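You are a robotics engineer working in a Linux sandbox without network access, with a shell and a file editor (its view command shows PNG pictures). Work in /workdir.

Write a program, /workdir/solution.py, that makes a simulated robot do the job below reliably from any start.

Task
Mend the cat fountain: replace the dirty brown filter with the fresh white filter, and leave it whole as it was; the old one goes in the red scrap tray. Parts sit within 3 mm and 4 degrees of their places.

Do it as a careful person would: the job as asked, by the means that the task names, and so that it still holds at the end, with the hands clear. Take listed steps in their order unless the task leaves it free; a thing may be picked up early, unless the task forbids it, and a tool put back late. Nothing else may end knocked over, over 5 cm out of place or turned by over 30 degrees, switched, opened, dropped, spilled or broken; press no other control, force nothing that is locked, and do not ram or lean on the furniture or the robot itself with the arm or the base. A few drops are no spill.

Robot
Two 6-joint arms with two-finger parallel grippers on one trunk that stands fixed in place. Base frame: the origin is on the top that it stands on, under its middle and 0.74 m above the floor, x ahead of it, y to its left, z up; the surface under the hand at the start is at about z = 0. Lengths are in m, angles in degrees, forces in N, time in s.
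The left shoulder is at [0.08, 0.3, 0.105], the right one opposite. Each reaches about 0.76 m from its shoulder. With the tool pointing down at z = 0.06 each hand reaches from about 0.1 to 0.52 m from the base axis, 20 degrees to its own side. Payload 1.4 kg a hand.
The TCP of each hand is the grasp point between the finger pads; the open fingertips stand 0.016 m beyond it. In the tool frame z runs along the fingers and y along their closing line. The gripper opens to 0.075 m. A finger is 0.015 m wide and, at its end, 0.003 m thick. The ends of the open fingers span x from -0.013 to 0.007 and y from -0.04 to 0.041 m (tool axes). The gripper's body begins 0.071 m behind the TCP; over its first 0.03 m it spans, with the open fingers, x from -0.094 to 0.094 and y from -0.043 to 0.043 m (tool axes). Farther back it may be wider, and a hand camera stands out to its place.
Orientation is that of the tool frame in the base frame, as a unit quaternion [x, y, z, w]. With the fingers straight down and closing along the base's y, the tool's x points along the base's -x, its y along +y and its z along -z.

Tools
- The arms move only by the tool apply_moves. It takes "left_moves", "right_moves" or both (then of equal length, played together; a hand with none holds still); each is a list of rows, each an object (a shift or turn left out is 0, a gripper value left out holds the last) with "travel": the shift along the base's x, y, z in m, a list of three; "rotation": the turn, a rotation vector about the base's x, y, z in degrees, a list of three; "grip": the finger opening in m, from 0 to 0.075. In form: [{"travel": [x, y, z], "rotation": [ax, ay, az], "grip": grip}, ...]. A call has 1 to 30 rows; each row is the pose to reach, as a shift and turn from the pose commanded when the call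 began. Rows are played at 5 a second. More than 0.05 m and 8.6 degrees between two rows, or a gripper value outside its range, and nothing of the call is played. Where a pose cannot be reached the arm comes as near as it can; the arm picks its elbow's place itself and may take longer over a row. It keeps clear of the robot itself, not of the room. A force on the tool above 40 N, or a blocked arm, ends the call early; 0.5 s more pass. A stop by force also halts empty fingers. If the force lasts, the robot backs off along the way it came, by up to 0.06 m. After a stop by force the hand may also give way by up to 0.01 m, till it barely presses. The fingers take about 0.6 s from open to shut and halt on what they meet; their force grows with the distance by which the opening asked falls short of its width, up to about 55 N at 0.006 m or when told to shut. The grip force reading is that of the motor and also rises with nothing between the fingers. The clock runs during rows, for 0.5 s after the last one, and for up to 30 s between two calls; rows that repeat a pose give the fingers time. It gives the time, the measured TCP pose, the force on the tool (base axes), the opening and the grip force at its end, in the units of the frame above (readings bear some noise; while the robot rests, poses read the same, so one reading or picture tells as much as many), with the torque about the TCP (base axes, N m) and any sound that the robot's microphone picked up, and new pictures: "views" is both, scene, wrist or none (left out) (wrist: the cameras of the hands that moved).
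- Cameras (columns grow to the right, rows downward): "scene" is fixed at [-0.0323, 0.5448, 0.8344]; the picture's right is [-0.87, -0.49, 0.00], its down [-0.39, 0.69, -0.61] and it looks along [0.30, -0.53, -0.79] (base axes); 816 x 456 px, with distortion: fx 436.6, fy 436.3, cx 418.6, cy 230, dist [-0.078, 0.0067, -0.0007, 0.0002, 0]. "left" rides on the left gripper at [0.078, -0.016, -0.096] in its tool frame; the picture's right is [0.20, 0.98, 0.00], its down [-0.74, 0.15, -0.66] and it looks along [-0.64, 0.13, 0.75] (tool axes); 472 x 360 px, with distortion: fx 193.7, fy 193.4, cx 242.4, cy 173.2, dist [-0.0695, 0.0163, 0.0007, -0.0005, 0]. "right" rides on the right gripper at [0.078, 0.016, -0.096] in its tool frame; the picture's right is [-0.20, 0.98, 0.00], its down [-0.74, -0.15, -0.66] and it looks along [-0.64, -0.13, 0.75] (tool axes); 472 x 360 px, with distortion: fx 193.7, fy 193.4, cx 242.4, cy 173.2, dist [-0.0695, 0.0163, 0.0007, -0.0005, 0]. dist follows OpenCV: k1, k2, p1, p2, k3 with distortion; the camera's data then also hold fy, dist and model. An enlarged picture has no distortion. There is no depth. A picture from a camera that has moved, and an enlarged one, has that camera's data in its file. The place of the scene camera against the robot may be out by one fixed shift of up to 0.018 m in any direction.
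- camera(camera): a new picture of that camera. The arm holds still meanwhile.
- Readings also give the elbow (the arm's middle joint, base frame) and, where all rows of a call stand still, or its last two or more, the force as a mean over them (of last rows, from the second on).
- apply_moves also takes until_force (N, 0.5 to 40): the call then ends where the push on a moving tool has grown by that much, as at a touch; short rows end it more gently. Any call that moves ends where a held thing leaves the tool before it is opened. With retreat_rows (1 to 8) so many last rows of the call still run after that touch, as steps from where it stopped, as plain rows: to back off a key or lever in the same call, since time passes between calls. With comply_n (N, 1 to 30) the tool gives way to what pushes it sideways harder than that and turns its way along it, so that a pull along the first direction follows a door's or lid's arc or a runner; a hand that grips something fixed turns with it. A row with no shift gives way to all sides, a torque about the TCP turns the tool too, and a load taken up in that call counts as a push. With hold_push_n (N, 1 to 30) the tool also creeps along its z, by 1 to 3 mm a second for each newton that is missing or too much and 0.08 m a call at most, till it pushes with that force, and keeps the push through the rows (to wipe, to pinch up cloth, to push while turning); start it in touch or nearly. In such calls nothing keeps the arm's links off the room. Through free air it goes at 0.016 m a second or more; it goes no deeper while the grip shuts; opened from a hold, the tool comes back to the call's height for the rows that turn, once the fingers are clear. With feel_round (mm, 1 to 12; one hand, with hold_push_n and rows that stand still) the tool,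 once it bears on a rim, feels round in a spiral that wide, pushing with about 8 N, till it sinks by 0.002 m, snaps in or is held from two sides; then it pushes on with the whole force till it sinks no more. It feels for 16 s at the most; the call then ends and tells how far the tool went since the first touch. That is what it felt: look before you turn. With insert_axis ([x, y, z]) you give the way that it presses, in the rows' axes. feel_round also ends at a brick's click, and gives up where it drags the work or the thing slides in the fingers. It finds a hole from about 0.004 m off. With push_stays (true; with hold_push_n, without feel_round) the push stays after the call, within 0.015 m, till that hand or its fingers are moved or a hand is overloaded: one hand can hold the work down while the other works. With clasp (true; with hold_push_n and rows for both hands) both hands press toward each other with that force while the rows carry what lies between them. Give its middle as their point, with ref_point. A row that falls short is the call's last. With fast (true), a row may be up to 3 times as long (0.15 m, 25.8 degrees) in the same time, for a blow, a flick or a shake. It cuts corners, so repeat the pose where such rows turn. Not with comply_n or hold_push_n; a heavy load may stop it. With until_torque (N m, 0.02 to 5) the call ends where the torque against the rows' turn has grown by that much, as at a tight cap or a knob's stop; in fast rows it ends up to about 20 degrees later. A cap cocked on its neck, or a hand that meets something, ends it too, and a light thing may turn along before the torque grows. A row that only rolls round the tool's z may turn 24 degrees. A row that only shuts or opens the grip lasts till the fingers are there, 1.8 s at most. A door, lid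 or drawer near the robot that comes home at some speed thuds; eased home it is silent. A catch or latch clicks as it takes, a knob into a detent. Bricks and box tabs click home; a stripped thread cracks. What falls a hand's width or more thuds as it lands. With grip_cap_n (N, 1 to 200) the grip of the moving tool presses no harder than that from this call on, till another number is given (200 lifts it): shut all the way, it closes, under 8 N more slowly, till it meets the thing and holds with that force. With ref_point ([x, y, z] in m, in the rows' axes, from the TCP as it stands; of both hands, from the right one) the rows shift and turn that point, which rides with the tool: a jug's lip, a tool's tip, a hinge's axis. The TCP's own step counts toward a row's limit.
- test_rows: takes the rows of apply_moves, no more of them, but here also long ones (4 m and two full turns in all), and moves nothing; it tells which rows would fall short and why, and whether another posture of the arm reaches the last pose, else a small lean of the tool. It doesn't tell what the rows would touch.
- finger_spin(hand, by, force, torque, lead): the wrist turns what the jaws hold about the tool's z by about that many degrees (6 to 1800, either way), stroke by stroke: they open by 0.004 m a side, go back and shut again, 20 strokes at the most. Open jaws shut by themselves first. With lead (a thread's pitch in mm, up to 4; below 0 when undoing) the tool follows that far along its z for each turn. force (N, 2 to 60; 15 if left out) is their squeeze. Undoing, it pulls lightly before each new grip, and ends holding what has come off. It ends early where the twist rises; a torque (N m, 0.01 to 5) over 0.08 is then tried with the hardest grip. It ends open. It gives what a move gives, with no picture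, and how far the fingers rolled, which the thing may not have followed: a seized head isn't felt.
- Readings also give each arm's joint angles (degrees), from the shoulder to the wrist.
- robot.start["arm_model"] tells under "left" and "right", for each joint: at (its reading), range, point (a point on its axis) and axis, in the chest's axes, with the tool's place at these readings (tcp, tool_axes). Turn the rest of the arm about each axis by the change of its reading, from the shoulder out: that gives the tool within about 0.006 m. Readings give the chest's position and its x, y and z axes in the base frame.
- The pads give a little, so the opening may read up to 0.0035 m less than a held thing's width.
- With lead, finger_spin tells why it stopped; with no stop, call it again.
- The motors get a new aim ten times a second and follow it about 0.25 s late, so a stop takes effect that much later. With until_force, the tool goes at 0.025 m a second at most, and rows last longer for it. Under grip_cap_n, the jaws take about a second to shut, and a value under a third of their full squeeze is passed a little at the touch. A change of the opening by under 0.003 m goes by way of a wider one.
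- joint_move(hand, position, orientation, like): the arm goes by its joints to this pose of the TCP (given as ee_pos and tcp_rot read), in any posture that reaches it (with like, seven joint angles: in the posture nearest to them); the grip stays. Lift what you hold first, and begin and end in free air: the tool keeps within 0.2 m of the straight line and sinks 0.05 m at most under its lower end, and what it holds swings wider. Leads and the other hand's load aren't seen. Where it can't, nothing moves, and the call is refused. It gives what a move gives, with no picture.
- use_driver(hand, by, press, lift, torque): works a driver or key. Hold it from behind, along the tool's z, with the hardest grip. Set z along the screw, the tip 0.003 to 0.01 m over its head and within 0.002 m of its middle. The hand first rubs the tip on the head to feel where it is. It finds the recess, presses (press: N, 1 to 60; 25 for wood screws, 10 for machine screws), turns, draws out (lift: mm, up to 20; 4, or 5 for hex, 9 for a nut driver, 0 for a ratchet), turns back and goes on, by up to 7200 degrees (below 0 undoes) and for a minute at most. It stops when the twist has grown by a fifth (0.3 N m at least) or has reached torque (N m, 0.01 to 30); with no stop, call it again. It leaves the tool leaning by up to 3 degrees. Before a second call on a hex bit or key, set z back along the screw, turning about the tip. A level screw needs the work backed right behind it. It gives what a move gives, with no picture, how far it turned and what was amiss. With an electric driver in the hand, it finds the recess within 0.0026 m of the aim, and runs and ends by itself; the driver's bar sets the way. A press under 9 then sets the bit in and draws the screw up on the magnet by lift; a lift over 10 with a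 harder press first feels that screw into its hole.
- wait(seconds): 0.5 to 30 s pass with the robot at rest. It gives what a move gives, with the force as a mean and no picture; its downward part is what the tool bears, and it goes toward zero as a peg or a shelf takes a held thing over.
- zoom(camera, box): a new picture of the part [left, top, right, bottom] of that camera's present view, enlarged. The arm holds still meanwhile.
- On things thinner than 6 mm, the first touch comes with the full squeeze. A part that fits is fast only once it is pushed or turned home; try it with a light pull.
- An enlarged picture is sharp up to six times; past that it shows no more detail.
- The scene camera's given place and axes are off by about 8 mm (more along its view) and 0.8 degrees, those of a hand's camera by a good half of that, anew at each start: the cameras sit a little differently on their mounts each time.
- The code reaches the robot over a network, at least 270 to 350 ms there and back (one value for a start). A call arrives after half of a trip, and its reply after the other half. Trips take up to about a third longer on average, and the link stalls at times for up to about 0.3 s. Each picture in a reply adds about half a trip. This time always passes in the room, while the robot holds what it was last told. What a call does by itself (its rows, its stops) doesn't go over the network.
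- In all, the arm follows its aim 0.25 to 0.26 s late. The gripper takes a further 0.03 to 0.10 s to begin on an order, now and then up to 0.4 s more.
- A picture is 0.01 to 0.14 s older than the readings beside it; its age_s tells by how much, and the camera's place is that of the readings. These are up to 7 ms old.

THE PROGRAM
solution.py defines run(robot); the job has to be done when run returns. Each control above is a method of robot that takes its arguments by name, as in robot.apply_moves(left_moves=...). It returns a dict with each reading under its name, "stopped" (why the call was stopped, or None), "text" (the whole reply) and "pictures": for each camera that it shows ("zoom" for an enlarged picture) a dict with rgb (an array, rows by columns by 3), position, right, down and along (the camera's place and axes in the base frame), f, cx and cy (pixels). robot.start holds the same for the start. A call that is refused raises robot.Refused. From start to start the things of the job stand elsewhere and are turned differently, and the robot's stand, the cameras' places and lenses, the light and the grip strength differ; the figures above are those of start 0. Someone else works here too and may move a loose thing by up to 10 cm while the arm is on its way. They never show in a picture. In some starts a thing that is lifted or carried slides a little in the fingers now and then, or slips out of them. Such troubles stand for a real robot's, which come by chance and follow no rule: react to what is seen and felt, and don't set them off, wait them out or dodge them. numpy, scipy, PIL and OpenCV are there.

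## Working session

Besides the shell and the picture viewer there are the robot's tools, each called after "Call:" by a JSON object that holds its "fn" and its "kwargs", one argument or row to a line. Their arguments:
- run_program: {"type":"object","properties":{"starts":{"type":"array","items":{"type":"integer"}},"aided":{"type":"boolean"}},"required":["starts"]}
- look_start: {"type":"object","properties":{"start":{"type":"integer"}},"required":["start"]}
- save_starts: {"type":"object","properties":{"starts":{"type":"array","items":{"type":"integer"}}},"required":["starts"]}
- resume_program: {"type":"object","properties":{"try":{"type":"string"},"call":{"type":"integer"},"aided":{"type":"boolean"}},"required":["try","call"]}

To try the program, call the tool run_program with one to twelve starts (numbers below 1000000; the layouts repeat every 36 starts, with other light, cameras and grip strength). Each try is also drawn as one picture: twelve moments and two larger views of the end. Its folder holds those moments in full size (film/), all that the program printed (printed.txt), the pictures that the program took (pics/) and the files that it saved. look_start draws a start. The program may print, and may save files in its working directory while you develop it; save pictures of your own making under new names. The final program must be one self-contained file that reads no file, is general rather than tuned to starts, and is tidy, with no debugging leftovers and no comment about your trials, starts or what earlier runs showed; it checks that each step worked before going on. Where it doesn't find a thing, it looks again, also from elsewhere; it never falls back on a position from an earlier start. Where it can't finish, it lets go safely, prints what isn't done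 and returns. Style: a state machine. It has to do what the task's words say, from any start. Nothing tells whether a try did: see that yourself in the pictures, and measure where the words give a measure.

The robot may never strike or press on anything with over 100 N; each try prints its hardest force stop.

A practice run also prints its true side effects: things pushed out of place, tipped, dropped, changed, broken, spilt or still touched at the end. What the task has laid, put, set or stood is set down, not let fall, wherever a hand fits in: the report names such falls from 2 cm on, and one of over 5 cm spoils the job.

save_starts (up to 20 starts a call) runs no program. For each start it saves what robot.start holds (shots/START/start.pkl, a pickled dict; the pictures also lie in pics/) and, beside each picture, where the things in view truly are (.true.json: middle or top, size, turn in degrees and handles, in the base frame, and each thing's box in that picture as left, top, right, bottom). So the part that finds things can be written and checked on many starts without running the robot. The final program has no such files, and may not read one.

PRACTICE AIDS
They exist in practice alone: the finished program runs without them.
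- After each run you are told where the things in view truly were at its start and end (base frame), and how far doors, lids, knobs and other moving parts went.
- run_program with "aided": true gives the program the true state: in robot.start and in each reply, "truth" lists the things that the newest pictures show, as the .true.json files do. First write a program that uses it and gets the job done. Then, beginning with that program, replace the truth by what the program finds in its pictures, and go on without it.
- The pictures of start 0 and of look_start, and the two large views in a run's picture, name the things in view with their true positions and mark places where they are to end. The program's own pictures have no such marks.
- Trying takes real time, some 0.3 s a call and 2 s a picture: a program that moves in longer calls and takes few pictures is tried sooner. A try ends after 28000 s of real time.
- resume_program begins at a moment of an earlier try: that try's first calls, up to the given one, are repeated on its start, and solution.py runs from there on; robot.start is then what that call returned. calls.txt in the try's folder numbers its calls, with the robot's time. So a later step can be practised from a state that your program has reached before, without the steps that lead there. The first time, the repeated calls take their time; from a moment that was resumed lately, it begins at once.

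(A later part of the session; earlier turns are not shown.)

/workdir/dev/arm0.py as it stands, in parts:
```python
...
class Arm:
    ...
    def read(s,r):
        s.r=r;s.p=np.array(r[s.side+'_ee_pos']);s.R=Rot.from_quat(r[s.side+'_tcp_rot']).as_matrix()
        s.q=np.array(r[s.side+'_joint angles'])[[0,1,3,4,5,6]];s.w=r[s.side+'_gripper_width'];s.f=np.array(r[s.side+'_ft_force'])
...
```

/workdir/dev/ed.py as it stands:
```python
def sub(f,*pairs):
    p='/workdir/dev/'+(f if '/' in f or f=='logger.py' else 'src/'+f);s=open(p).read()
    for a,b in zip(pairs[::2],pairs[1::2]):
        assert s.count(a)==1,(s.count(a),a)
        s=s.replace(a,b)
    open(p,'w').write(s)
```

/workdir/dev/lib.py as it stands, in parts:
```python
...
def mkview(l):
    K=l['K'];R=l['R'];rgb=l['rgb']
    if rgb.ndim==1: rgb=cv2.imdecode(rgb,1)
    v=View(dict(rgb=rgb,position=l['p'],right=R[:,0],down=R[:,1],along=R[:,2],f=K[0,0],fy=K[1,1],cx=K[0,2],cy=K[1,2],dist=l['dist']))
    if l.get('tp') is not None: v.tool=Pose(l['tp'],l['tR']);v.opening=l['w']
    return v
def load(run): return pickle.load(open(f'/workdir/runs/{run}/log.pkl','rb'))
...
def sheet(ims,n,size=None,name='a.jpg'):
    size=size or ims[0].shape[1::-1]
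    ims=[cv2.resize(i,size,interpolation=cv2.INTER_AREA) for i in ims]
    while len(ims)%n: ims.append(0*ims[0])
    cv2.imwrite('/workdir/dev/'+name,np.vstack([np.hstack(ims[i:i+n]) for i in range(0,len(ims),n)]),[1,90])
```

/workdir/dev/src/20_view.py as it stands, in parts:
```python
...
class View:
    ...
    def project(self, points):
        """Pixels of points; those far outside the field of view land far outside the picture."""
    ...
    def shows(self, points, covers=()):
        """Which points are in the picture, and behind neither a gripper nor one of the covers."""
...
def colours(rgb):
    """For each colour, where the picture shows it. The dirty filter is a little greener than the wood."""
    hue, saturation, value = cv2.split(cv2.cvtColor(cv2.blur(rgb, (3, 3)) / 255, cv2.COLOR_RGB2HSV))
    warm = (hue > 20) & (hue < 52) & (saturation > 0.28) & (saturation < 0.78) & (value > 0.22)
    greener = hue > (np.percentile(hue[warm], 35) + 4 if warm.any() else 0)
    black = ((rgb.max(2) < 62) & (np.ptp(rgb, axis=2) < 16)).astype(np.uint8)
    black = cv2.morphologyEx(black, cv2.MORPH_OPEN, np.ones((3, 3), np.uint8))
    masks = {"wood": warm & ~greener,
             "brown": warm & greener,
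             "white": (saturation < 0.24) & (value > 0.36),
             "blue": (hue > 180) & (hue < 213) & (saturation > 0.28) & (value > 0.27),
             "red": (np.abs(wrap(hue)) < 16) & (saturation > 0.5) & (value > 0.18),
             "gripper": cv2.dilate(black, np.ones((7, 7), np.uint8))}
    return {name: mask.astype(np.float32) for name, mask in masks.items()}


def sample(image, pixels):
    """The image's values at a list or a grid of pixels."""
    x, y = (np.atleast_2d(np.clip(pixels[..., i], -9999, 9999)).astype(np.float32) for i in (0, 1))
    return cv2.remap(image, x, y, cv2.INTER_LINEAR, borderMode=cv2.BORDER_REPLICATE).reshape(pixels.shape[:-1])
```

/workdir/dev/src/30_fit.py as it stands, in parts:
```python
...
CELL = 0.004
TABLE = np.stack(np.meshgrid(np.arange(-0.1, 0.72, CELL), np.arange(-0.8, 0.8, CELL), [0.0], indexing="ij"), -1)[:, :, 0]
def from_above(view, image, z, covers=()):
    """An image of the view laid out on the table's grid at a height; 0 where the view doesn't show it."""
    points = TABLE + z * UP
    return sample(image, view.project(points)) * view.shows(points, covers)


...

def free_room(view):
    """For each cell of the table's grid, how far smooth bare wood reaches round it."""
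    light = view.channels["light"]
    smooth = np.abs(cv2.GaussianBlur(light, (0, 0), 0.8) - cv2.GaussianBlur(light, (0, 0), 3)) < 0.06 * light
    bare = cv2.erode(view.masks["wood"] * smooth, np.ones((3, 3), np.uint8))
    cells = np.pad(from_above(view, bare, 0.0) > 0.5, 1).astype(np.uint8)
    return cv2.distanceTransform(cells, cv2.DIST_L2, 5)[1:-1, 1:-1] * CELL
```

```bash
cd /workdir; cat dev/src/70_job.py
```

```text
# ---------------------------------------------------------------- the job

State = Enum("State", "WAKE CALIBRATE SURVEY PLAN APPROACH GRASP LIFT CARRY SET_DOWN THREAD PRESS RELEASE CHECK "
                      "INSPECT FIND GIVE_UP DONE")
ASIDE, IN_TRAY, ON_PIPE = "aside", "into the tray", "onto the pipe"
STEPS = ((DAISY, ASIDE), (DISH, ASIDE), (DIRTY_FILTER, IN_TRAY),
         (FRESH_FILTER, ON_PIPE), (DISH, ON_PIPE), (DAISY, ON_PIPE))
MOST_TROUBLES = 7       # for one step


class Job:
    """The state machine. Each state is the method of the same name, which returns the next state."""

    def __init__(self, robot):
        self.robot = robot
        self.arms = [Arm(robot, side) for side in SIDES]
        self.calibrated = False
        self.poses = {}                                     # where each thing was last seen
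        self.stack = [BASIN, DIRTY_FILTER, DISH, DAISY]     # what the fountain consists of at present
        self.yaws = {}                                      # how the parts sat in the fountain
        self.rests = {}                                     # for each part, a place on the table or the tray
        self.todo = list(STEPS)
        self.troubles = Counter()
        self.arm, self.holding = self.arms[0], False
        self.in_hand = self.goal = None                     # the part's pose in the tool's axes, and where it is to go

    def run(self):
        state = State.WAKE
        while state is not State.DONE:
            try:
                state = getattr(self, state.name.lower())()
            except (Trouble, self.robot.Refused) as trouble:
                print(f"{state.name}: {trouble}")
                state = self.after_trouble()

    def after_trouble(self):
        self.troubles[len(self.todo)] += 1
        if self.troubles[len(self.todo)] > MOST_TROUBLES:
            return State.GIVE_UP
        if not self.calibrated:
            return State.WAKE
        if FRESH_FILTER not in self.poses or TRAY not in self.poses:
            return State.SURVEY
        if not self.todo:
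            return State.INSPECT
        return State.LIFT if self.holding else State.FIND

    @property
    def part(self):
        return self.todo[0][0]

    @property
    def destination(self):
        return self.todo[0][1]

    @property
    def fountain(self):
        return self.poses[BASIN].p

    @property
    def held_pose(self):
        return self.arm.pose @ self.in_hand

    def other(self, arm):
        return self.arms[arm is self.arms[0]]

    def tool_for(self, pose):
        return pose @ self.in_hand.inverse()

    def covers(self):
        return self.part.covers(self.held_pose) if self.holding else []

    # ---- seeing

    def note(self, thing, pose):
        """Remembers a thing's pose; the parts of the fountain go with each other."""
        if thing in self.stack and abs(pose.p[2] - thing.seat) < 0.01 or not self.calibrated:
            for each in self.stack:
                self.poses[each] = Pose(pose.p, self.poses.get(each, pose).R).level(each.seat)
        self.poses[thing] = pose if thing.grip else pose.level(0.0)
        return pose

    def sight(self, arm, thing, guess=None, rough=False):
        """The pose of a thing that stands about where it is thought to, or None."""
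        guess = guess or self.poses[thing]
        view = arm.look(thing.bounds(guess, 0.03 if rough else 0.012))
        pose = measure(view, thing, guess, rough, self.covers())
        if not pose and not rough:
            pose = measure(view, thing, guess, True, self.covers())
        if pose and -0.04 < pose.p[2] < 0.15 and pose.tilt < 40:
            return self.note(thing, pose)
        return None

    def spot(self, arm, thing):
        """The pose of a thing that is anywhere in the camera's present view, or None."""
        last = self.poses.get(thing)
        pose = last and self.sight(arm, thing)
        if pose:
            return pose
        view = arm.look()
        if thing in self.stack or not thing.grip:
            heights = {thing.seat}
        else:
            heights = {0.0, thing.seat, DISH.seat + 0.01} if last else {0.0}
        places = [(score, point) for z in heights for score, point in search(view, thing, z, self.covers())
                  if min(each.radius(point) for each in self.arms) < 0.55
                  and (z == 0 or not last or norm((point - self.fountain)[:2]) < 0.15)]
        places.sort(key=lambda place: -place[0] - 0.3 * bool(last and norm((place[1] - last.p)[:2]) < 0.13))
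        for _, point in places[:4]:
            pose = self.sight(arm, thing, Pose(point, last.level(0.0).R if last else None), rough=True)
            if pose:
                return pose
        return None

    def seek(self, thing):
        """Looks for a thing with the free hands, from near where it was and then all over the table."""
        arms = [arm for arm in self.arms if not (self.holding and arm is self.arm)]
        stances = [(arm, arm.lookout(direction)) for direction in LOOKOUTS for arm in arms]
        if thing in self.poses:
            last = at_height(self.poses[thing].p, 0.2)
            stances[:0] = [(arm, arm.easy_stance(arm.within(last, 0.17, np.clip(arm.radius(last) - 0.07, 0.17, 0.42))))
                           for arm in sorted(arms, key=lambda arm: arm.radius(last))]
        for arm, stance in stances:
            if not self.holding:
                self.other(arm).go_home()
            arm.travel(stance)
            if self.spot(arm, thing):
                return
        raise Trouble(f"the {thing.name} is nowhere to be seen")

    def check_hold(self):
        """Makes sure that the part is still in the fingers, and measures how it sits there."""
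        part, guess = self.part, self.held_pose
        if self.arm.opening < part.width - 0.008:
            self.holding = False
            raise Trouble(f"the {part.name} slipped out of the fingers")
        view = self.arm.look(part.bounds(guess, 0.012))
        pose = measure(view, part, guess) or measure(view, part, guess, rough=True)
        if pose:
            self.in_hand = self.arm.pose.inverse() @ pose
        self.poses[part] = self.held_pose

    # ---- states: getting ready

    def wake(self):
        """Raises the hands, and finds where each camera sits against its fingertips."""
        self.calibration = Calibration(self.arms)
        for arm in self.arms:
            arm.errors = np.zeros(12)
            arm.travel(arm.easy_stance(at_height(arm.pose.p, 0.2)), 0.0, grip=OPEN)
            arm.go_home()
        for arm in self.arms:
            for direction in LOOKOUTS:
                arm.travel(arm.lookout(direction))
                view = arm.look(arm.pose.apply([[0, y, z] for y in (-0.05, 0.05) for z in (-0.005, 0.035)]))
                tips = finger_tips(view, arm.pose, arm.opening)
                if tips is not None:
                    self.calibration.add_tips(arm, tips)
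                    break
            else:
                raise Trouble(f"the {arm.side} camera doesn't show the fingertips")
        return State.CALIBRATE

    def calibrate(self):
        """Finds the fountain, and corrects both arms' readings by looking at its dish from several sides."""
        self.seek(DISH)
        for arm in sorted(self.arms, key=lambda arm: arm.radius(self.fountain)):
            self.other(arm).go_home()
            for offset in ([-0.1, 0.06, 0.22], [0.0, 0.0, 0.195], [-0.06, -0.06, 0.19], None):
                if offset:
                    point = self.fountain + rot_z(arm.azimuth(self.fountain)) @ offset
                    stance = arm.easy_stance(arm.within(point, 0.15, 0.46 + offset[0] / 2))
                else:
                    stance = watch_pose(arm, self.fountain)
                if stance is None:
                    continue
                arm.travel(stance)
                dish = self.sight(arm, DISH, rough=True) or self.spot(arm, DISH)
                if not dish:
                    raise Trouble("the dish is out of sight")
                dish, agreed = self.calibration.add_dish(arm, dish)
                if not agreed:
                    raise Trouble("the views of the dish don't agree")
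                self.note(DISH, dish)
            arm.go_home()
        self.calibrated = True
        return State.SURVEY

    def survey(self):
        """Makes sure of the fresh filter and the tray before the fountain is opened."""
        self.seek(FRESH_FILTER)
        self.seek(TRAY)
        return State.PLAN

    # ---- states: moving one part

    def plan(self):
        """Chooses the arm, the grip and the goal for the next step."""
        part, pose = self.part, self.poses[self.part]
        goal = {ON_PIPE: Pose(at_height(self.fountain, part.seat), rot_z(self.yaws.get(part, 0.0))),
                IN_TRAY: self.poses[TRAY].level(TRAY_FLOOR), ASIDE: pose}[self.destination]
        for arm in sorted(self.arms, key=lambda arm: max(arm.radius(pose.p), arm.radius(goal.p))):
            if arm.radius(pose.p) > 0.53:
                continue
            self.other(arm).go_home()
            if self.destination == ASIDE:
                spot = self.free_spot(arm, part)
                if spot is None:
                    continue
                goal = Pose(spot)
            if self.choose_grip(arm, goal):
                self.rests[part] = self.goal if self.destination != ON_PIPE else self.rests.get(part, pose)
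                return State.APPROACH
        raise Trouble(f"neither arm can take the {part.name} {self.destination}")

    def choose_grip(self, arm, goal):
        plan = plan_grip(arm, self.part, self.poses[self.part], goal, self.fountain, self.destination != ON_PIPE)
        if plan:
            self.arm, (self.in_hand, self.goal) = arm, plan
        return bool(plan)

    def free_spot(self, arm, part):
        room = 0.0
        for direction in (55, 15):
            arm.travel(arm.lookout(direction))
            room = np.maximum(room, free_room(arm.look()))
        return parking_spot(arm, part, room, self.fountain)

    def approach(self):
        """Brings the open hand over the part, and looks whether it is still there."""
        arm, part, planned = self.arm, self.part, self.poses[self.part]
        tool = self.tool_for(planned)
        above = self.tool_for(planned.level(planned.p[2] + 0.08))
        above.p[2] = max(min(above.p[2], TRAVEL_HEIGHT - 0.025), tool.p[2] + 0.04)
        arm.travel(above, grip=part.width + 0.028)
        pose = self.spot(arm, part)
        if not pose:
            raise Trouble(f"the {part.name} isn't where it was")
        return State.GRASP if norm(pose.p - planned.p) < 0.02 and self.choose_grip(arm, self.goal) else State.PLAN

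    def grasp(self):
        """Goes down round the hub, centres on it by sight, and grips."""
        arm, part = self.arm, self.part
        for lift in (0.025, 0.0, 0.0, 0.0):
            planned = self.poses[part]
            tool = self.tool_for(planned @ Pose(lift * UP))
            if lift == 0 and norm(arm.pose.p - tool.p) < 0.001:
                break
            if arm.pose.p[2] - tool.p[2] > 0.004 and arm.lower(tool) > 0.007:
                raise Trouble(f"the hand met something over the {part.name}")
            arm.settle(tool)
            pose = self.sight(arm, part)
            if not pose or norm(pose.p - planned.p) > 0.008:
                raise Trouble(f"the {part.name} has moved")
        if part in self.stack:
            self.yaws.setdefault(FRESH_FILTER if part is DIRTY_FILTER else part, self.poses[part].yaw)
        arm.grip(0.0)
        if abs(arm.opening - part.width) > 0.005:
            raise Trouble(f"the fingers missed the {part.name}")
        self.in_hand, self.holding = arm.pose.inverse() @ self.poses[part], True
        self.stack = [each for each in self.stack if each is not part]
        return State.LIFT

    def lift(self):
        """Draws the part straight up till it is clear of everything."""
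        if self.arm.opening > self.part.width - 0.008:
            pose = self.held_pose
            self.arm.move(self.tool_for(Pose(at_height(pose.p, CARRY_HEIGHT), pose.R)), step=0.008)
        self.check_hold()
        return State.CARRY

    def carry_to(self, point, height=CARRY_HEIGHT):
        """Carries the part level, turned as it is to end."""
        clear = self.tool_for(self.goal.level(CARRY_HEIGHT)).p[2]
        self.arm.travel(self.tool_for(Pose(at_height(point, height), self.goal.R)), clear)

    def carry(self):
        """Takes the part over its goal, after another look at that goal."""
        arm, part = self.arm, self.part
        if self.destination != ASIDE:
            base = TRAY if self.destination == IN_TRAY else DISH if part is DAISY else BASIN
            eye = self.other(arm) if base is BASIN else arm
            if eye is arm:
                point = self.poses[base].p
                self.carry_to(arm.within(point, 0.0, max(arm.radius(point) - 0.06, 0.18)))
                self.check_hold()
            else:
                self.watch()
            if not self.spot(eye, base):
                self.carry_to(arm.lookout(0).p)
                self.seek(base)
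                self.other(arm).go_home()
                if eye is not arm:
                    self.watch()
            self.goal = Pose(at_height(self.poses[base].p, self.goal.p[2]), self.goal.R)
        self.carry_to(self.goal.p)
        self.check_hold()
        return State.THREAD if self.destination == ON_PIPE else State.SET_DOWN

    def watch(self):
        eye = self.other(self.arm)
        stance = watch_pose(eye, self.fountain)
        if stance is None:
            raise Trouble("the free hand can't watch the basin")
        eye.travel(stance)

    def set_down(self):
        """Lowers the part till the table or the tray bears it."""
        arm = self.arm
        arm.move(self.tool_for(self.goal.shifted(0.05 * UP)), step=0.015)
        self.check_hold()
        arm.settle(self.tool_for(self.goal.shifted(0.045 * UP)), 0.002)
        for depth in (0.005, 0.01, 0.015):
            short = arm.lower(self.tool_for(self.goal.shifted(-depth * UP)))
            if short > 0.004:
                break
        if short - depth > 0.012:
            raise Trouble(f"something is in the way of the {self.part.name}")
        return State.RELEASE

    def on_pipe_axis(self):
        """The held part's pose in axes that stand at the pipe's foot, from one picture of both."""
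        arm, part = self.arm, self.part
        eye, base = (arm, DISH) if part is DAISY else (self.other(arm), BASIN)
        if arm.opening < part.width - 0.008:
            self.check_hold()
        guess = self.held_pose
        view = eye.look(np.vstack([part.bounds(guess, 0.008), base.bounds(self.poses[base], -0.02 * (base is DISH))]))
        pose = measure(view, part, guess)
        under = measure(view, base, self.poses[base], covers=part.covers(pose or guess))
        if not pose or not under:
            raise Trouble(f"the {part.name} and the {base.name} aren't both in sight")
        self.note(base, under)
        return (under @ Pose(-base.seat * UP, rot_z(-under.yaw))).inverse() @ pose

    def thread(self):
        """Centres the bore just over the pipe, tries whether it goes on, and slides the part down to its seat."""
        arm, part = self.arm, self.part
        mouth = BASIN.height - part.bore

        def tool_to(seen, point):
            """The tool's pose that takes the part from where it is seen to a point in the same axes, upright."""
            held = self.held_pose
            upright = rot_z(wrap(self.goal.yaw - held.yaw)) @ rot_z(seen.yaw) @ seen.R.T @ held.R
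            return self.tool_for(Pose(held.p + point - seen.p, upright))

        seen = self.on_pipe_axis()
        for aim in [np.zeros(3), np.zeros(3), *ring(0.0015, 0.0, np.radians([0, 120, 240, 60, 180, 300]))]:
            for _ in range(6):
                centred = norm((seen.p - aim)[:2]) < 0.002
                if norm((seen.p - aim)[:2]) < 0.0007 and seen.p[2] < mouth + 0.005 and seen.tilt < 1.2:
                    break
                arm.move(tool_to(seen, aim + (mouth + (0.003 if centred else 0.006)) * UP), step=0.005)
                seen = self.on_pipe_axis()
            arm.lower(tool_to(seen, aim + (mouth - 0.009) * UP))
            seen = self.on_pipe_axis()
            if seen.p[2] < mouth - 0.0035 and norm(seen.p[:2]) < 0.003:
                break
            arm.move(tool_to(seen, at_height(seen.p, mouth + 0.006)), step=0.005, free=False)
            self.check_hold()
            seen = self.on_pipe_axis()
        else:
            raise Trouble(f"the {part.name} doesn't go onto the pipe")
        arm.heard = ""
        arm.lower(tool_to(seen, at_height(seen.p, part.seat - 0.004)))
        return State.PRESS if part is DAISY else State.RELEASE

    def press(self):
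        """Pushes the daisy home till it clicks."""
        arm = self.arm
        for depth in (0.008, 0.014, 0.02, 0.028):
            if "click" in arm.heard:
                break
            arm.move(arm.pose.shifted(-depth * UP), step=0.004, free=False)
            self.on_pipe_axis()
        return State.RELEASE

    def release(self):
        """Lets the part go where it rests, and rises."""
        arm, part = self.arm, self.part
        arm.relax()
        self.poses[part] = self.held_pose
        self.let_go()
        self.other(arm).go_home()
        return State.CHECK

    def let_go(self):
        self.arm.grip(self.part.width + 0.028)
        self.holding = False
        self.arm.move(self.arm.pose.shifted(0.035 * UP), step=0.01)

    def seated(self, part, pose):
        return abs(pose.p[2] - part.seat) < 0.003 and pose.tilt < 3

    def in_tray(self, pose):
        offset = self.poses[TRAY].inverse().apply(pose.p)
        return bool((np.abs(offset) < [0.032, 0.024, 0.016]).all()) and pose.tilt < 5

    def check(self):
        """Looks whether the part lies as it should."""
        arm, part = self.arm, self.part
        pose = self.spot(arm, part)
        if not pose:
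            raise Trouble(f"the {part.name} isn't where it was let go")
        if self.destination == ON_PIPE:
            good = self.seated(part, pose)
        elif self.destination == IN_TRAY:
            self.seek(TRAY)
            good = self.in_tray(pose)
        else:
            good = pose.p[2] < 0.015 and pose.tilt < 8
        if not good:
            raise Trouble(f"the {part.name} doesn't lie as it should")
        if self.destination == ON_PIPE:
            self.stack.append(part)
            self.note(part, pose)
        self.todo.pop(0)
        return State.PLAN if self.todo else State.INSPECT

    def find(self):
        """Takes the empty hand away, and looks for the part wherever it is."""
        self.let_go()
        self.seek(self.part)
        return State.PLAN

    # ---- states: ending

    def inspect(self):
        """Looks over the finished work, and takes the hands clear."""
        self.seek(TRAY)
        self.seek(DIRTY_FILTER)
        if not self.in_tray(self.poses[DIRTY_FILTER]):
            self.todo.append((DIRTY_FILTER, IN_TRAY))
            raise Trouble("the dirty filter is out of the tray")
        for arm in self.arms:
            arm.go_home()
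        print("The fountain is whole, with the fresh filter in it; the dirty one lies in the tray.")
        return State.DONE

    def give_up(self):
        print("Not done: " + "; ".join(f"{part.name} {where}" for part, where in self.todo))
        return State.DONE


def run(robot):
    Job(robot).run()
```

```bash
cd /workdir; cat dev/logger.py dev/ed.py dev/lib.py dev/show.py dev/t4.py dev/t5.py; ls runs | tail -20; ls dev; nproc; free -g
```

```text
# ================================================================ development only
import pickle, traceback
np.set_printoptions(suppress=True, linewidth=200, precision=1)
LOG = []; OUT = open('log.txt', 'w'); CTX = dict(state='', truth={}, calls=0, time=0)
def say(*a): print(*a, file=OUT, flush=True)
def ps(p): return 'None' if not p else '%s tilt %.1f yaw %.1f' % (p.p * 1e3, p.tilt, p.yaw)
TN = {'basin': 'fountain basin', 'dish': 'blue fountain dish', 'daisy': 'daisy spout', 'fresh filter': 'fresh white filter', 'dirty filter': 'dirty brown filter', 'tray': 'red scrap tray'}
def tr(name):
    t = CTX['truth'].get(TN[name])
    return '' if not t else '  [true %s z %s tilt %s yaw %s]' % ([round(1e3 * c) for c in t['centre'][:2]], round(1e3 * t['foot_top_z'][0]), t['tilt'], t['yaw'])
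class Spy:
    def __init__(self, robot): self.r = robot; self.start = robot.start; self.Refused = robot.Refused
    def __getattr__(self, name):
        def call(**k):
            r = getattr(self.r, name)(**k); CTX['calls'] += 1; CTX['time'] = r.get('time_s', CTX['time'])
            if 'truth' in r and name in ('camera', 'zoom'): CTX['truth'] = {t['name']: t for t in r['truth'] if 'centre' in t}
            odd = [l for l in r['text'].split('\n') if not l.startswith(('left_', 'right_', 'chest', 'time', 'left joints allow', 'right joints allow'))]
            if name == 'apply_moves' and (r.get('stopped') or odd): say('   !!', name, r.get('stopped'), '|', ' / '.join(odd)[:400], '|', r.get('heard'))
            if name == 'apply_moves' and CTX['state'] == 'press': say('   force', [r[k[:-5] + 'ft_force'] for k in k], [r[k[:-5] + 'ee_pos'] for k in k])
            if name == 'test_rows' and 'every row' not in r['text']: say('   test:', r['text'][:200])
            return r
        return call
_look = Arm.look
def look(self, points=None):
    v = _look(self, points); v.n = len(LOG); t = self.pose
    LOG.append(dict(tag='%d %s' % (v.n, CTX['state']), side=self.side, rgb=cv2.imencode('.png', v.rgb.astype(np.uint8))[1].ravel(), K=v.K, dist=v.dist, p=v.pose.p, R=v.pose.R, tp=t.p, tR=t.R, w=self.opening, truth=CTX['truth'], fits=[], zoom=points is not None))
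    return v
Arm.look = look
_measure = measure
def measure(view, thing, guess, rough=False, covers=()):
    p = _measure(view, thing, guess, rough, covers)
    LOG[view.n]['fits'].append(dict(name=thing.name, guess=(guess.p, guess.R), rough=rough, covers=[(c.pose.p, c.pose.R, c.radius, c.low, c.high) for c in covers], pose=p and (p.p, p.R)))
    say('   #%d %s %s%s: %s%s%s' % (view.n, LOG[view.n]['side'][0], thing.name, '~' * rough, ps(p), ' d=%s' % ((p.p - guess.p) * 1e3) if p else ' guess %s' % (guess.p * 1e3), tr(thing.name)))
    return p
def _wrap(cls, name, show):
    f = getattr(cls, name)
    def g(self, *a, **k):
        r = f(self, *a, **k); say(show(self, a, r)); return r
    setattr(cls, name, g)
def _state(name):
    f = getattr(Job, name)
    def g(self):
        CTX['state'] = name
        say('%s %s  call %d t=%.0f' % (name.upper(), self.todo and (self.part.name, self.destination), CTX['calls'], CTX['time']))
        try: return f(self)
        except Exception as e: say('  TROUBLE', repr(e)); raise
    setattr(Job, name, g)
for s in State:
    if s is not State.DONE: _state(s.name.lower())
_wrap(Calibration, 'add_dish', lambda s, a, r: '   cal %s %s worst %.1f' % (a[0].side, a[0].errors, np.abs(s.misses(np.concatenate([x.errors for x in s.arms]))).max()))
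_wrap(Job, 'on_pipe_axis', lambda s, a, r: '  => %s' % ps(r))
_wrap(Arm, 'lower', lambda s, a, r: '   lower: off %s' % ((s.pose.p - a[0].p) * 1e3))
_wrap(Arm, 'grip', lambda s, a, r: '   grip %.4f -> %.4f' % (a[0], s.opening))
_plan = plan_grip
def plan_grip(arm, part, pose, goal, *a):
    r = _plan(arm, part, pose, goal, *a)
    say('   plan', arm.side, r and ('lean %.0f' % (180 - r[0].tilt), ps(r[1]), 'r %.2f %.2f' % (arm.radius(pose.p), arm.radius(goal.p))))
    return r
def run(robot):
    try: Job(Spy(robot)).run()
    except Exception: say(traceback.format_exc()); raise
    finally: say('END call %d t=%.0f pictures %d' % (CTX['calls'], CTX['time'], len(LOG))); pickle.dump(LOG, open('log.pkl', 'wb'))
def sub(f,*pairs):
    p='/workdir/dev/'+(f if '/' in f or f=='logger.py' else 'src/'+f);s=open(p).read()
    for a,b in zip(pairs[::2],pairs[1::2]):
        assert s.count(a)==1,(s.count(a),a)
        s=s.replace(a,b)
    open(p,'w').write(s)
import glob,pickle,os,time,json,sys
for _f in sorted(glob.glob('/workdir/dev/src/*.py')): exec(compile(open(_f).read(),_f,'exec'))
np.set_printoptions(suppress=True,linewidth=170,precision=1)
def mkview(l):
    K=l['K'];R=l['R'];rgb=l['rgb']
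    if rgb.ndim==1: rgb=cv2.imdecode(rgb,1)
    v=View(dict(rgb=rgb,position=l['p'],right=R[:,0],down=R[:,1],along=R[:,2],f=K[0,0],fy=K[1,1],cx=K[0,2],cy=K[1,2],dist=l['dist']))
    if l.get('tp') is not None: v.tool=Pose(l['tp'],l['tR']);v.opening=l['w']
    return v
def load(run): return pickle.load(open(f'/workdir/runs/{run}/log.pkl','rb'))
def byTag(L,t): return mkview([l for l in L if l['tag']==t][-1])
def draw(v,pts,k=2,cols=None,text=None):
    im=cv2.resize(v.rgb[:,:,::-1].astype(np.uint8),None,fx=k,fy=k,interpolation=cv2.INTER_CUBIC)
    for i,u in enumerate(v.project(pts) if len(pts) else []):
        if abs(u).max()<5000: cv2.circle(im,tuple(np.round((u+0.5)*k-0.5).astype(int).tolist()),1,(0,0,255) if cols is None or not cols[i] else (0,255,0),-1)
    if text: cv2.putText(im,text,(4,14*k),0,0.45*k,(255,0,255),k)
    return im
def drawfit(v,thing,pose,covers=(),k=2,text=None):
    if pose is None: return draw(v,[],k,text=(text or '')+' NONE')
    m,n,px,g=match_edges(v,thing,pose,0.001,covers)
    return draw(v,pose.apply(m),k,g,text)
def sheet(ims,n,size=None,name='a.jpg'):
    size=size or ims[0].shape[1::-1]
    ims=[cv2.resize(i,size,interpolation=cv2.INTER_AREA) for i in ims]
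    while len(ims)%n: ims.append(0*ims[0])
    cv2.imwrite('/workdir/dev/'+name,np.vstack([np.hstack(ims[i:i+n]) for i in range(0,len(ims),n)]),[1,90])
exec(open('/workdir/dev/lib.py').read())
TH={t.name:t for t in (BASIN,DISH,DAISY,FRESH_FILTER,DIRTY_FILTER,TRAY)}
def covs(f): return [Cover(Pose(c[0],c[1]),*c[2:]) for c in f['covers']]
def pic(l):
    v=mkview(l);P=[];G=[]
    for f in l['fits']:
        if f['pose'] is not None:
            p=Pose(*f['pose']);m,n,px,g=match_edges(v,TH[f['name']],p,0.001,covs(f));P+=list(p.apply(m));G+=list(g)
    return draw(v,np.array(P),2,G,l['tag']+' '+l['side'][0]+' '+' '.join(f['name'][:5]+('' if f['pose'] is not None else '-') for f in l['fits']))
if __name__=='__main__':
    L=load(sys.argv[1]);idx=[]
    for a in sys.argv[2].split(','):
        a=[int(x) for x in a.split('-')];idx+=list(range(a[0],min(a[-1]+1,len(L))))
    n=2 if len(idx)<=4 else 3 if len(idx)<=6 else 4 if len(idx)<=12 else 5
    sheet([pic(L[i]) for i in idx],n,(1600//n,1600//n*360//472))
__name__='x';exec(open('/workdir/dev/show.py').read())
def refit(run,i,k=0):
    l=load(run)[i];v=mkview(l);f=l['fits'][k];th=TH[f['name']];g=Pose(*f['guess'])
    sp=np.array([0.01, 0.01, 0.005, 0.04, 0.04, 0.2]) if th.grip else np.array([0.03, 0.03, 0.002, 0.007, 0.007, 0.3])
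    p,s=fit_outline(v,th,g,sp,covs(f),0.007);print(run,i,s,(p.p-g.p)*1e3,p.tilt)
    m,n,px,good=match_edges(v,th,p,0.001,covs(f));d=((v.project(p.apply(m))-px)*n).sum(1)/v.scale(p.p)
    im=draw(v,[],2)
    for u,gd,e in zip(v.project(p.apply(m)),good,d): cv2.circle(im,tuple(np.round(u*2+.5).astype(int).tolist()),3,(0,0,255) if not gd else (0,255,0) if abs(e)<max(5e-4,.8/v.scale(p.p)) else (255,0,255),-1)
    return im
if sys.argv[1:]==[]:
    L=load('011_start31')
    sheet([refit('011_start4',62,1),refit('011_start4',63,1),refit('011_start8',73)]+[pic(L[i]) for i in (1,2,3)],3,(640,488))
__name__='x';exec(open('/workdir/dev/show.py').read())
run=sys.argv[1];L=load(run);ims=[]
for i in map(int,sys.argv[2].split(',')):
    v=mkview(L[i]);r=free_room(v)
    top=sample(v.rgb,v.project(TABLE))*v.inside(v.project(TABLE))[...,None]
    top=np.ascontiguousarray(top[:,:,::-1]).astype(np.uint8)
    top[r==0]//=2
    top[r>0.061,1]=255;top[r>0.116,0]=255
    top=cv2.resize(top[::-1,::-1].copy(),None,fx=1.5,fy=1.5)
    ims+=[cv2.resize(pic(L[i]),(400,308)),top[:308]]
    print(i,r.max())
rows=[np.hstack(ims[i:i+4]) for i in range(0,len(ims),4)]
cv2.imwrite('a.jpg',np.vstack(rows))
002_start1
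004_start1
005_start1
006_start1
006_start3
007_start1
007_start11
007_start3
008_start1
009_start1
010_start1
011_start1
011_start31
011_start4
011_start8
a.jpg
arm0.py
cal.pkl
cal.py
cal2.py
cal3.py
col.py
e1.py
e2.py
e3.py
e4.py
e5.py
ed.py
geo.py
geo2.py
geo3.py
kin.py
lib.py
list.txt
logger.py
m0.jpg
m1.jpg
m2.jpg
mk.sh
mont.py
old
prof.py
sheet.py
show.py
src
t1.py
t2.py
t3.py
t4.py
t5.py
tips.py
vis0.py
2
               total        used        free      shared  buff/cache   available
Mem:               3           0           3           0           0           3
Swap:              0           0           0
```

View /workdir/start0/pics/000_scene.png

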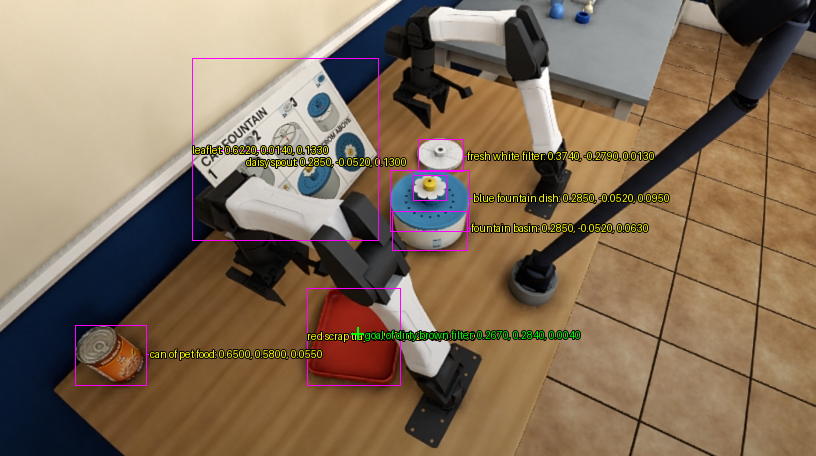

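```bash
cd /workdir/dev; sed -i 's|top=sample(v.rgb,v.project(TABLE))\*|top=np.dstack([sample(np.ascontiguousarray(v.rgb[...,c]),v.project(TABLE)) for c in range(3)])*|' t5.py; python3 t5.py 011_start8 26,27,37,38,39,40,42,43; grep -n "PLAN\|plan\|TROUBLE" ../runs/011_start8/log.txt | head -40
```

```text
26 0.11108839
27 0.1487256
37 0.102263585
38 0.10639998
39 0.06711319
40 0.10466359
42 0.10398758
43 0.14465117
25:PLAN ('daisy', 'aside')  call 46 t=92
26:   plan right ('lean 15', '[ 164. -528.    0.] tilt 0.0 yaw -102.8', 'r 0.22 0.25')
29:   plan right ('lean 15', '[ 164. -528.    0.] tilt 0.0 yaw -113.2', 'r 0.22 0.25')
50:PLAN ('dish', 'aside')  call 89 t=166
51:  TROUBLE Trouble('neither arm can take the dish aside')
55:PLAN ('dish', 'aside')  call 103 t=197
56:   plan right ('lean 19', '[ 288. -664.    0.] tilt 0.0 yaw -95.4', 'r 0.22 0.43')
59:   plan right ('lean 19', '[ 288. -664.    0.] tilt 0.0 yaw -95.5', 'r 0.22 0.43')
75:  TROUBLE Trouble('something is in the way of the dish')
83:  TROUBLE Trouble('something is in the way of the dish')
95:PLAN ('dirty filter', 'into the tray')  call 177 t=320
96:   plan right ('lean 15', '[188.5  71.9   4. ] tilt 0.0 yaw 32.9', 'r 0.22 0.39')
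99:   plan right ('lean 15', '[188.5  71.9   4. ] tilt 0.0 yaw 52.1', 'r 0.22 0.39')
122:PLAN ('fresh filter', 'onto the pipe')  call 226 t=406
123:   plan right ('lean 15', '[ 228.6 -163.5   56. ] tilt 0.0 yaw 80.6', 'r 0.23 0.22')
126:   plan right ('lean 15', '[ 228.6 -163.5   56. ] tilt 0.0 yaw 80.6', 'r 0.23 0.22')
134:  TROUBLE Trouble('the fresh filter has moved')
138:PLAN ('fresh filter', 'onto the pipe')  call 249 t=445
139:   plan right ('lean 15', '[ 228.6 -163.5   56. ] tilt 0.0 yaw 80.6', 'r 0.23 0.22')
142:   plan right ('lean 15', '[ 228.6 -163.5   56. ] tilt 0.0 yaw 80.6', 'r 0.23 0.22')
149:  TROUBLE Trouble('the fresh filter has moved')
153:PLAN ('fresh filter', 'onto the pipe')  call 268 t=474
154:   plan right ('lean 15', '[ 228.6 -163.5   56. ] tilt 0.0 yaw 80.6', 'r 0.23 0.22')
157:   plan right ('lean 15', '[ 228.6 -163.5   56. ] tilt 0.0 yaw 80.6', 'r 0.23 0.22')
164:  TROUBLE Trouble('the fresh filter has moved')
168:PLAN ('fresh filter', 'onto the pipe')  call 290 t=507
169:   plan right ('lean 15', '[ 228.6 -163.5   56. ] tilt 0.0 yaw 80.6', 'r 0.23 0.22')
172:   plan right ('lean 15', '[ 228.6 -163.5   56. ] tilt 0.0 yaw 80.6', 'r 0.23 0.22')
179:  TROUBLE Trouble('the fresh filter has moved')
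183:PLAN ('fresh filter', 'onto the pipe')  call 311 t=539
184:   plan right ('lean 15', '[ 228.6 -163.5   56. ] tilt 0.0 yaw 80.6', 'r 0.23 0.22')
187:   plan right ('lean 15', '[ 228.6 -163.5   56. ] tilt 0.0 yaw 80.6', 'r 0.23 0.22')
194:  TROUBLE Trouble('the fresh filter has moved')
198:PLAN ('fresh filter', 'onto the pipe')  call 332 t=570
199:   plan right ('lean 15', '[ 228.6 -163.5   56. ] tilt 0.0 yaw 80.6', 'r 0.23 0.22')
202:   plan right ('lean 15', '[ 228.6 -163.5   56. ] tilt 0.0 yaw 80.6', 'r 0.23 0.22')
209:  TROUBLE Trouble('the fresh filter has moved')
213:PLAN ('fresh filter', 'onto the pipe')  call 354 t=604
214:   plan right ('lean 15', '[ 228.6 -163.5   56. ] tilt 0.0 yaw 80.6', 'r 0.23 0.22')
217:   plan right ('lean 15', '[ 228.6 -163.5   56. ] tilt 0.0 yaw 80.6', 'r 0.23 0.22')
```

View /workdir/dev/a.jpg

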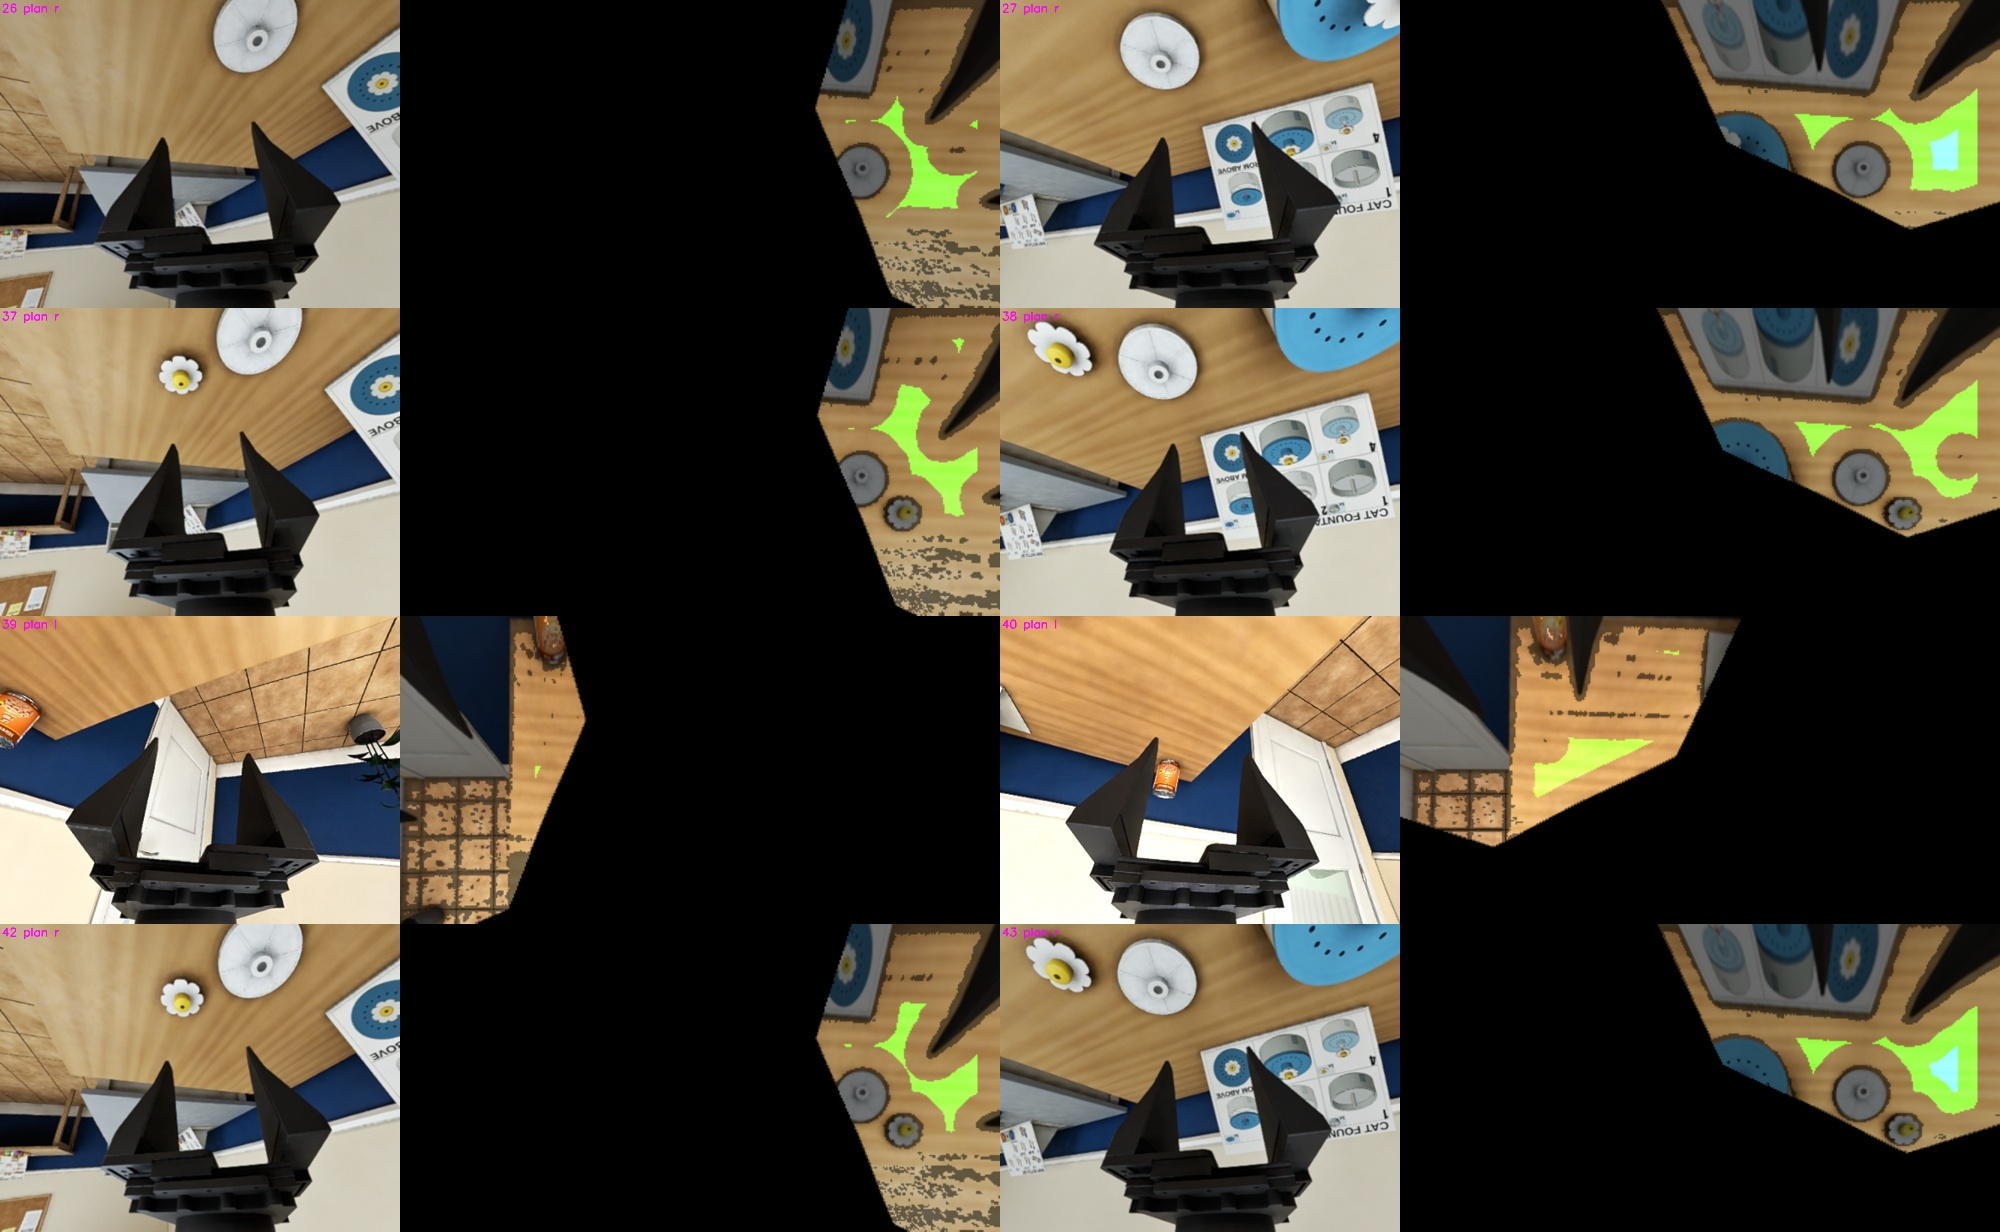

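```bash
cd /workdir/dev; cat > e6.py <<'EOF'
from ed import sub
sub('30_fit.py',
'''def free_room(view):
    """For each cell of the table's grid, how far smooth bare wood reaches round it."""
    light = view.channels["light"]
    smooth = np.abs(cv2.GaussianBlur(light, (0, 0), 0.8) - cv2.GaussianBlur(light, (0, 0), 3)) < 0.06 * light
    bare = cv2.erode(view.masks["wood"] * smooth, np.ones((3, 3), np.uint8))
    cells = np.pad(from_above(view, bare, 0.0) > 0.5, 1).astype(np.uint8)
    return cv2.distanceTransform(cells, cv2.DIST_L2, 5)[1:-1, 1:-1] * CELL
''','''def free_room(views):
    """For each cell of the table's grid, how far bare wood reaches round it. Joints tell the floor from wood."""
    seen = blocked = np.zeros(TABLE.shape[:2], bool)
    for view in views:
        light = cv2.GaussianBlur(view.channels["light"], (0, 0), 0.7)
        joints = cv2.morphologyEx(light, cv2.MORPH_BLACKHAT, np.ones((7, 7), np.uint8)) > 0.2 * light
        other = cv2.dilate((joints | (view.masks["warm"] == 0)).astype(np.float32), np.ones((2, 2), np.uint8))
        clear = 1 - cv2.dilate(view.masks["gripper"], np.ones((9, 9), np.uint8))
        seen = seen | (from_above(view, clear, 0.0) > 0.5)
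        blocked = blocked | (from_above(view, other * clear, 0.0) > 0.3)
    return cv2.distanceTransform(np.pad(seen & ~blocked, 1).astype(np.uint8), cv2.DIST_L2, 5)[1:-1, 1:-1] * CELL
''')
sub('20_view.py','''    masks = {"wood": warm & ~greener,''','''    masks = {"warm": warm,
             "wood": warm & ~greener,''')
EOF
python3 e6.py
cat > t5.py <<'EOF'
__name__='x';exec(open('/workdir/dev/show.py').read())
def roommap(views):
    r=free_room(views);top=0;n=0
    for v in views:
        w=v.shows(TABLE)[...,None];top=top+np.dstack([sample(np.ascontiguousarray(v.rgb[...,c]),v.project(TABLE)) for c in range(3)])*w;n=n+w
    top=np.ascontiguousarray((top/np.maximum(n,1))[:,:,::-1]).astype(np.uint8)
    top[r==0]//=2
    top[r>0.061,1]=255;top[r>0.116,0]=255
    return cv2.resize(top[::-1,::-1].copy(),None,fx=1.5,fy=1.5)
if __name__=='x' and len(sys.argv)>1:
    ims=[]
    for run in sys.argv[1:]:
        L=load(run);idx=[i for i,l in enumerate(L) if 'plan' in l['tag']]
        groups=[]
        for i in idx:
            if groups and groups[-1][-1]==i-1 and L[i]['side']==L[i-1]['side']: groups[-1].append(i)
            else: groups.append([i])
        for g in groups:
            im=roommap([mkview(L[i]) for i in g]);cv2.putText(im,run+str(g),(4,14),0,.5,(255,0,255),1);ims.append(im)
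    sheet(ims,3)
EOF
python3 t5.py 011_start8 011_start1 011_start4
```

```text
(no output)
```

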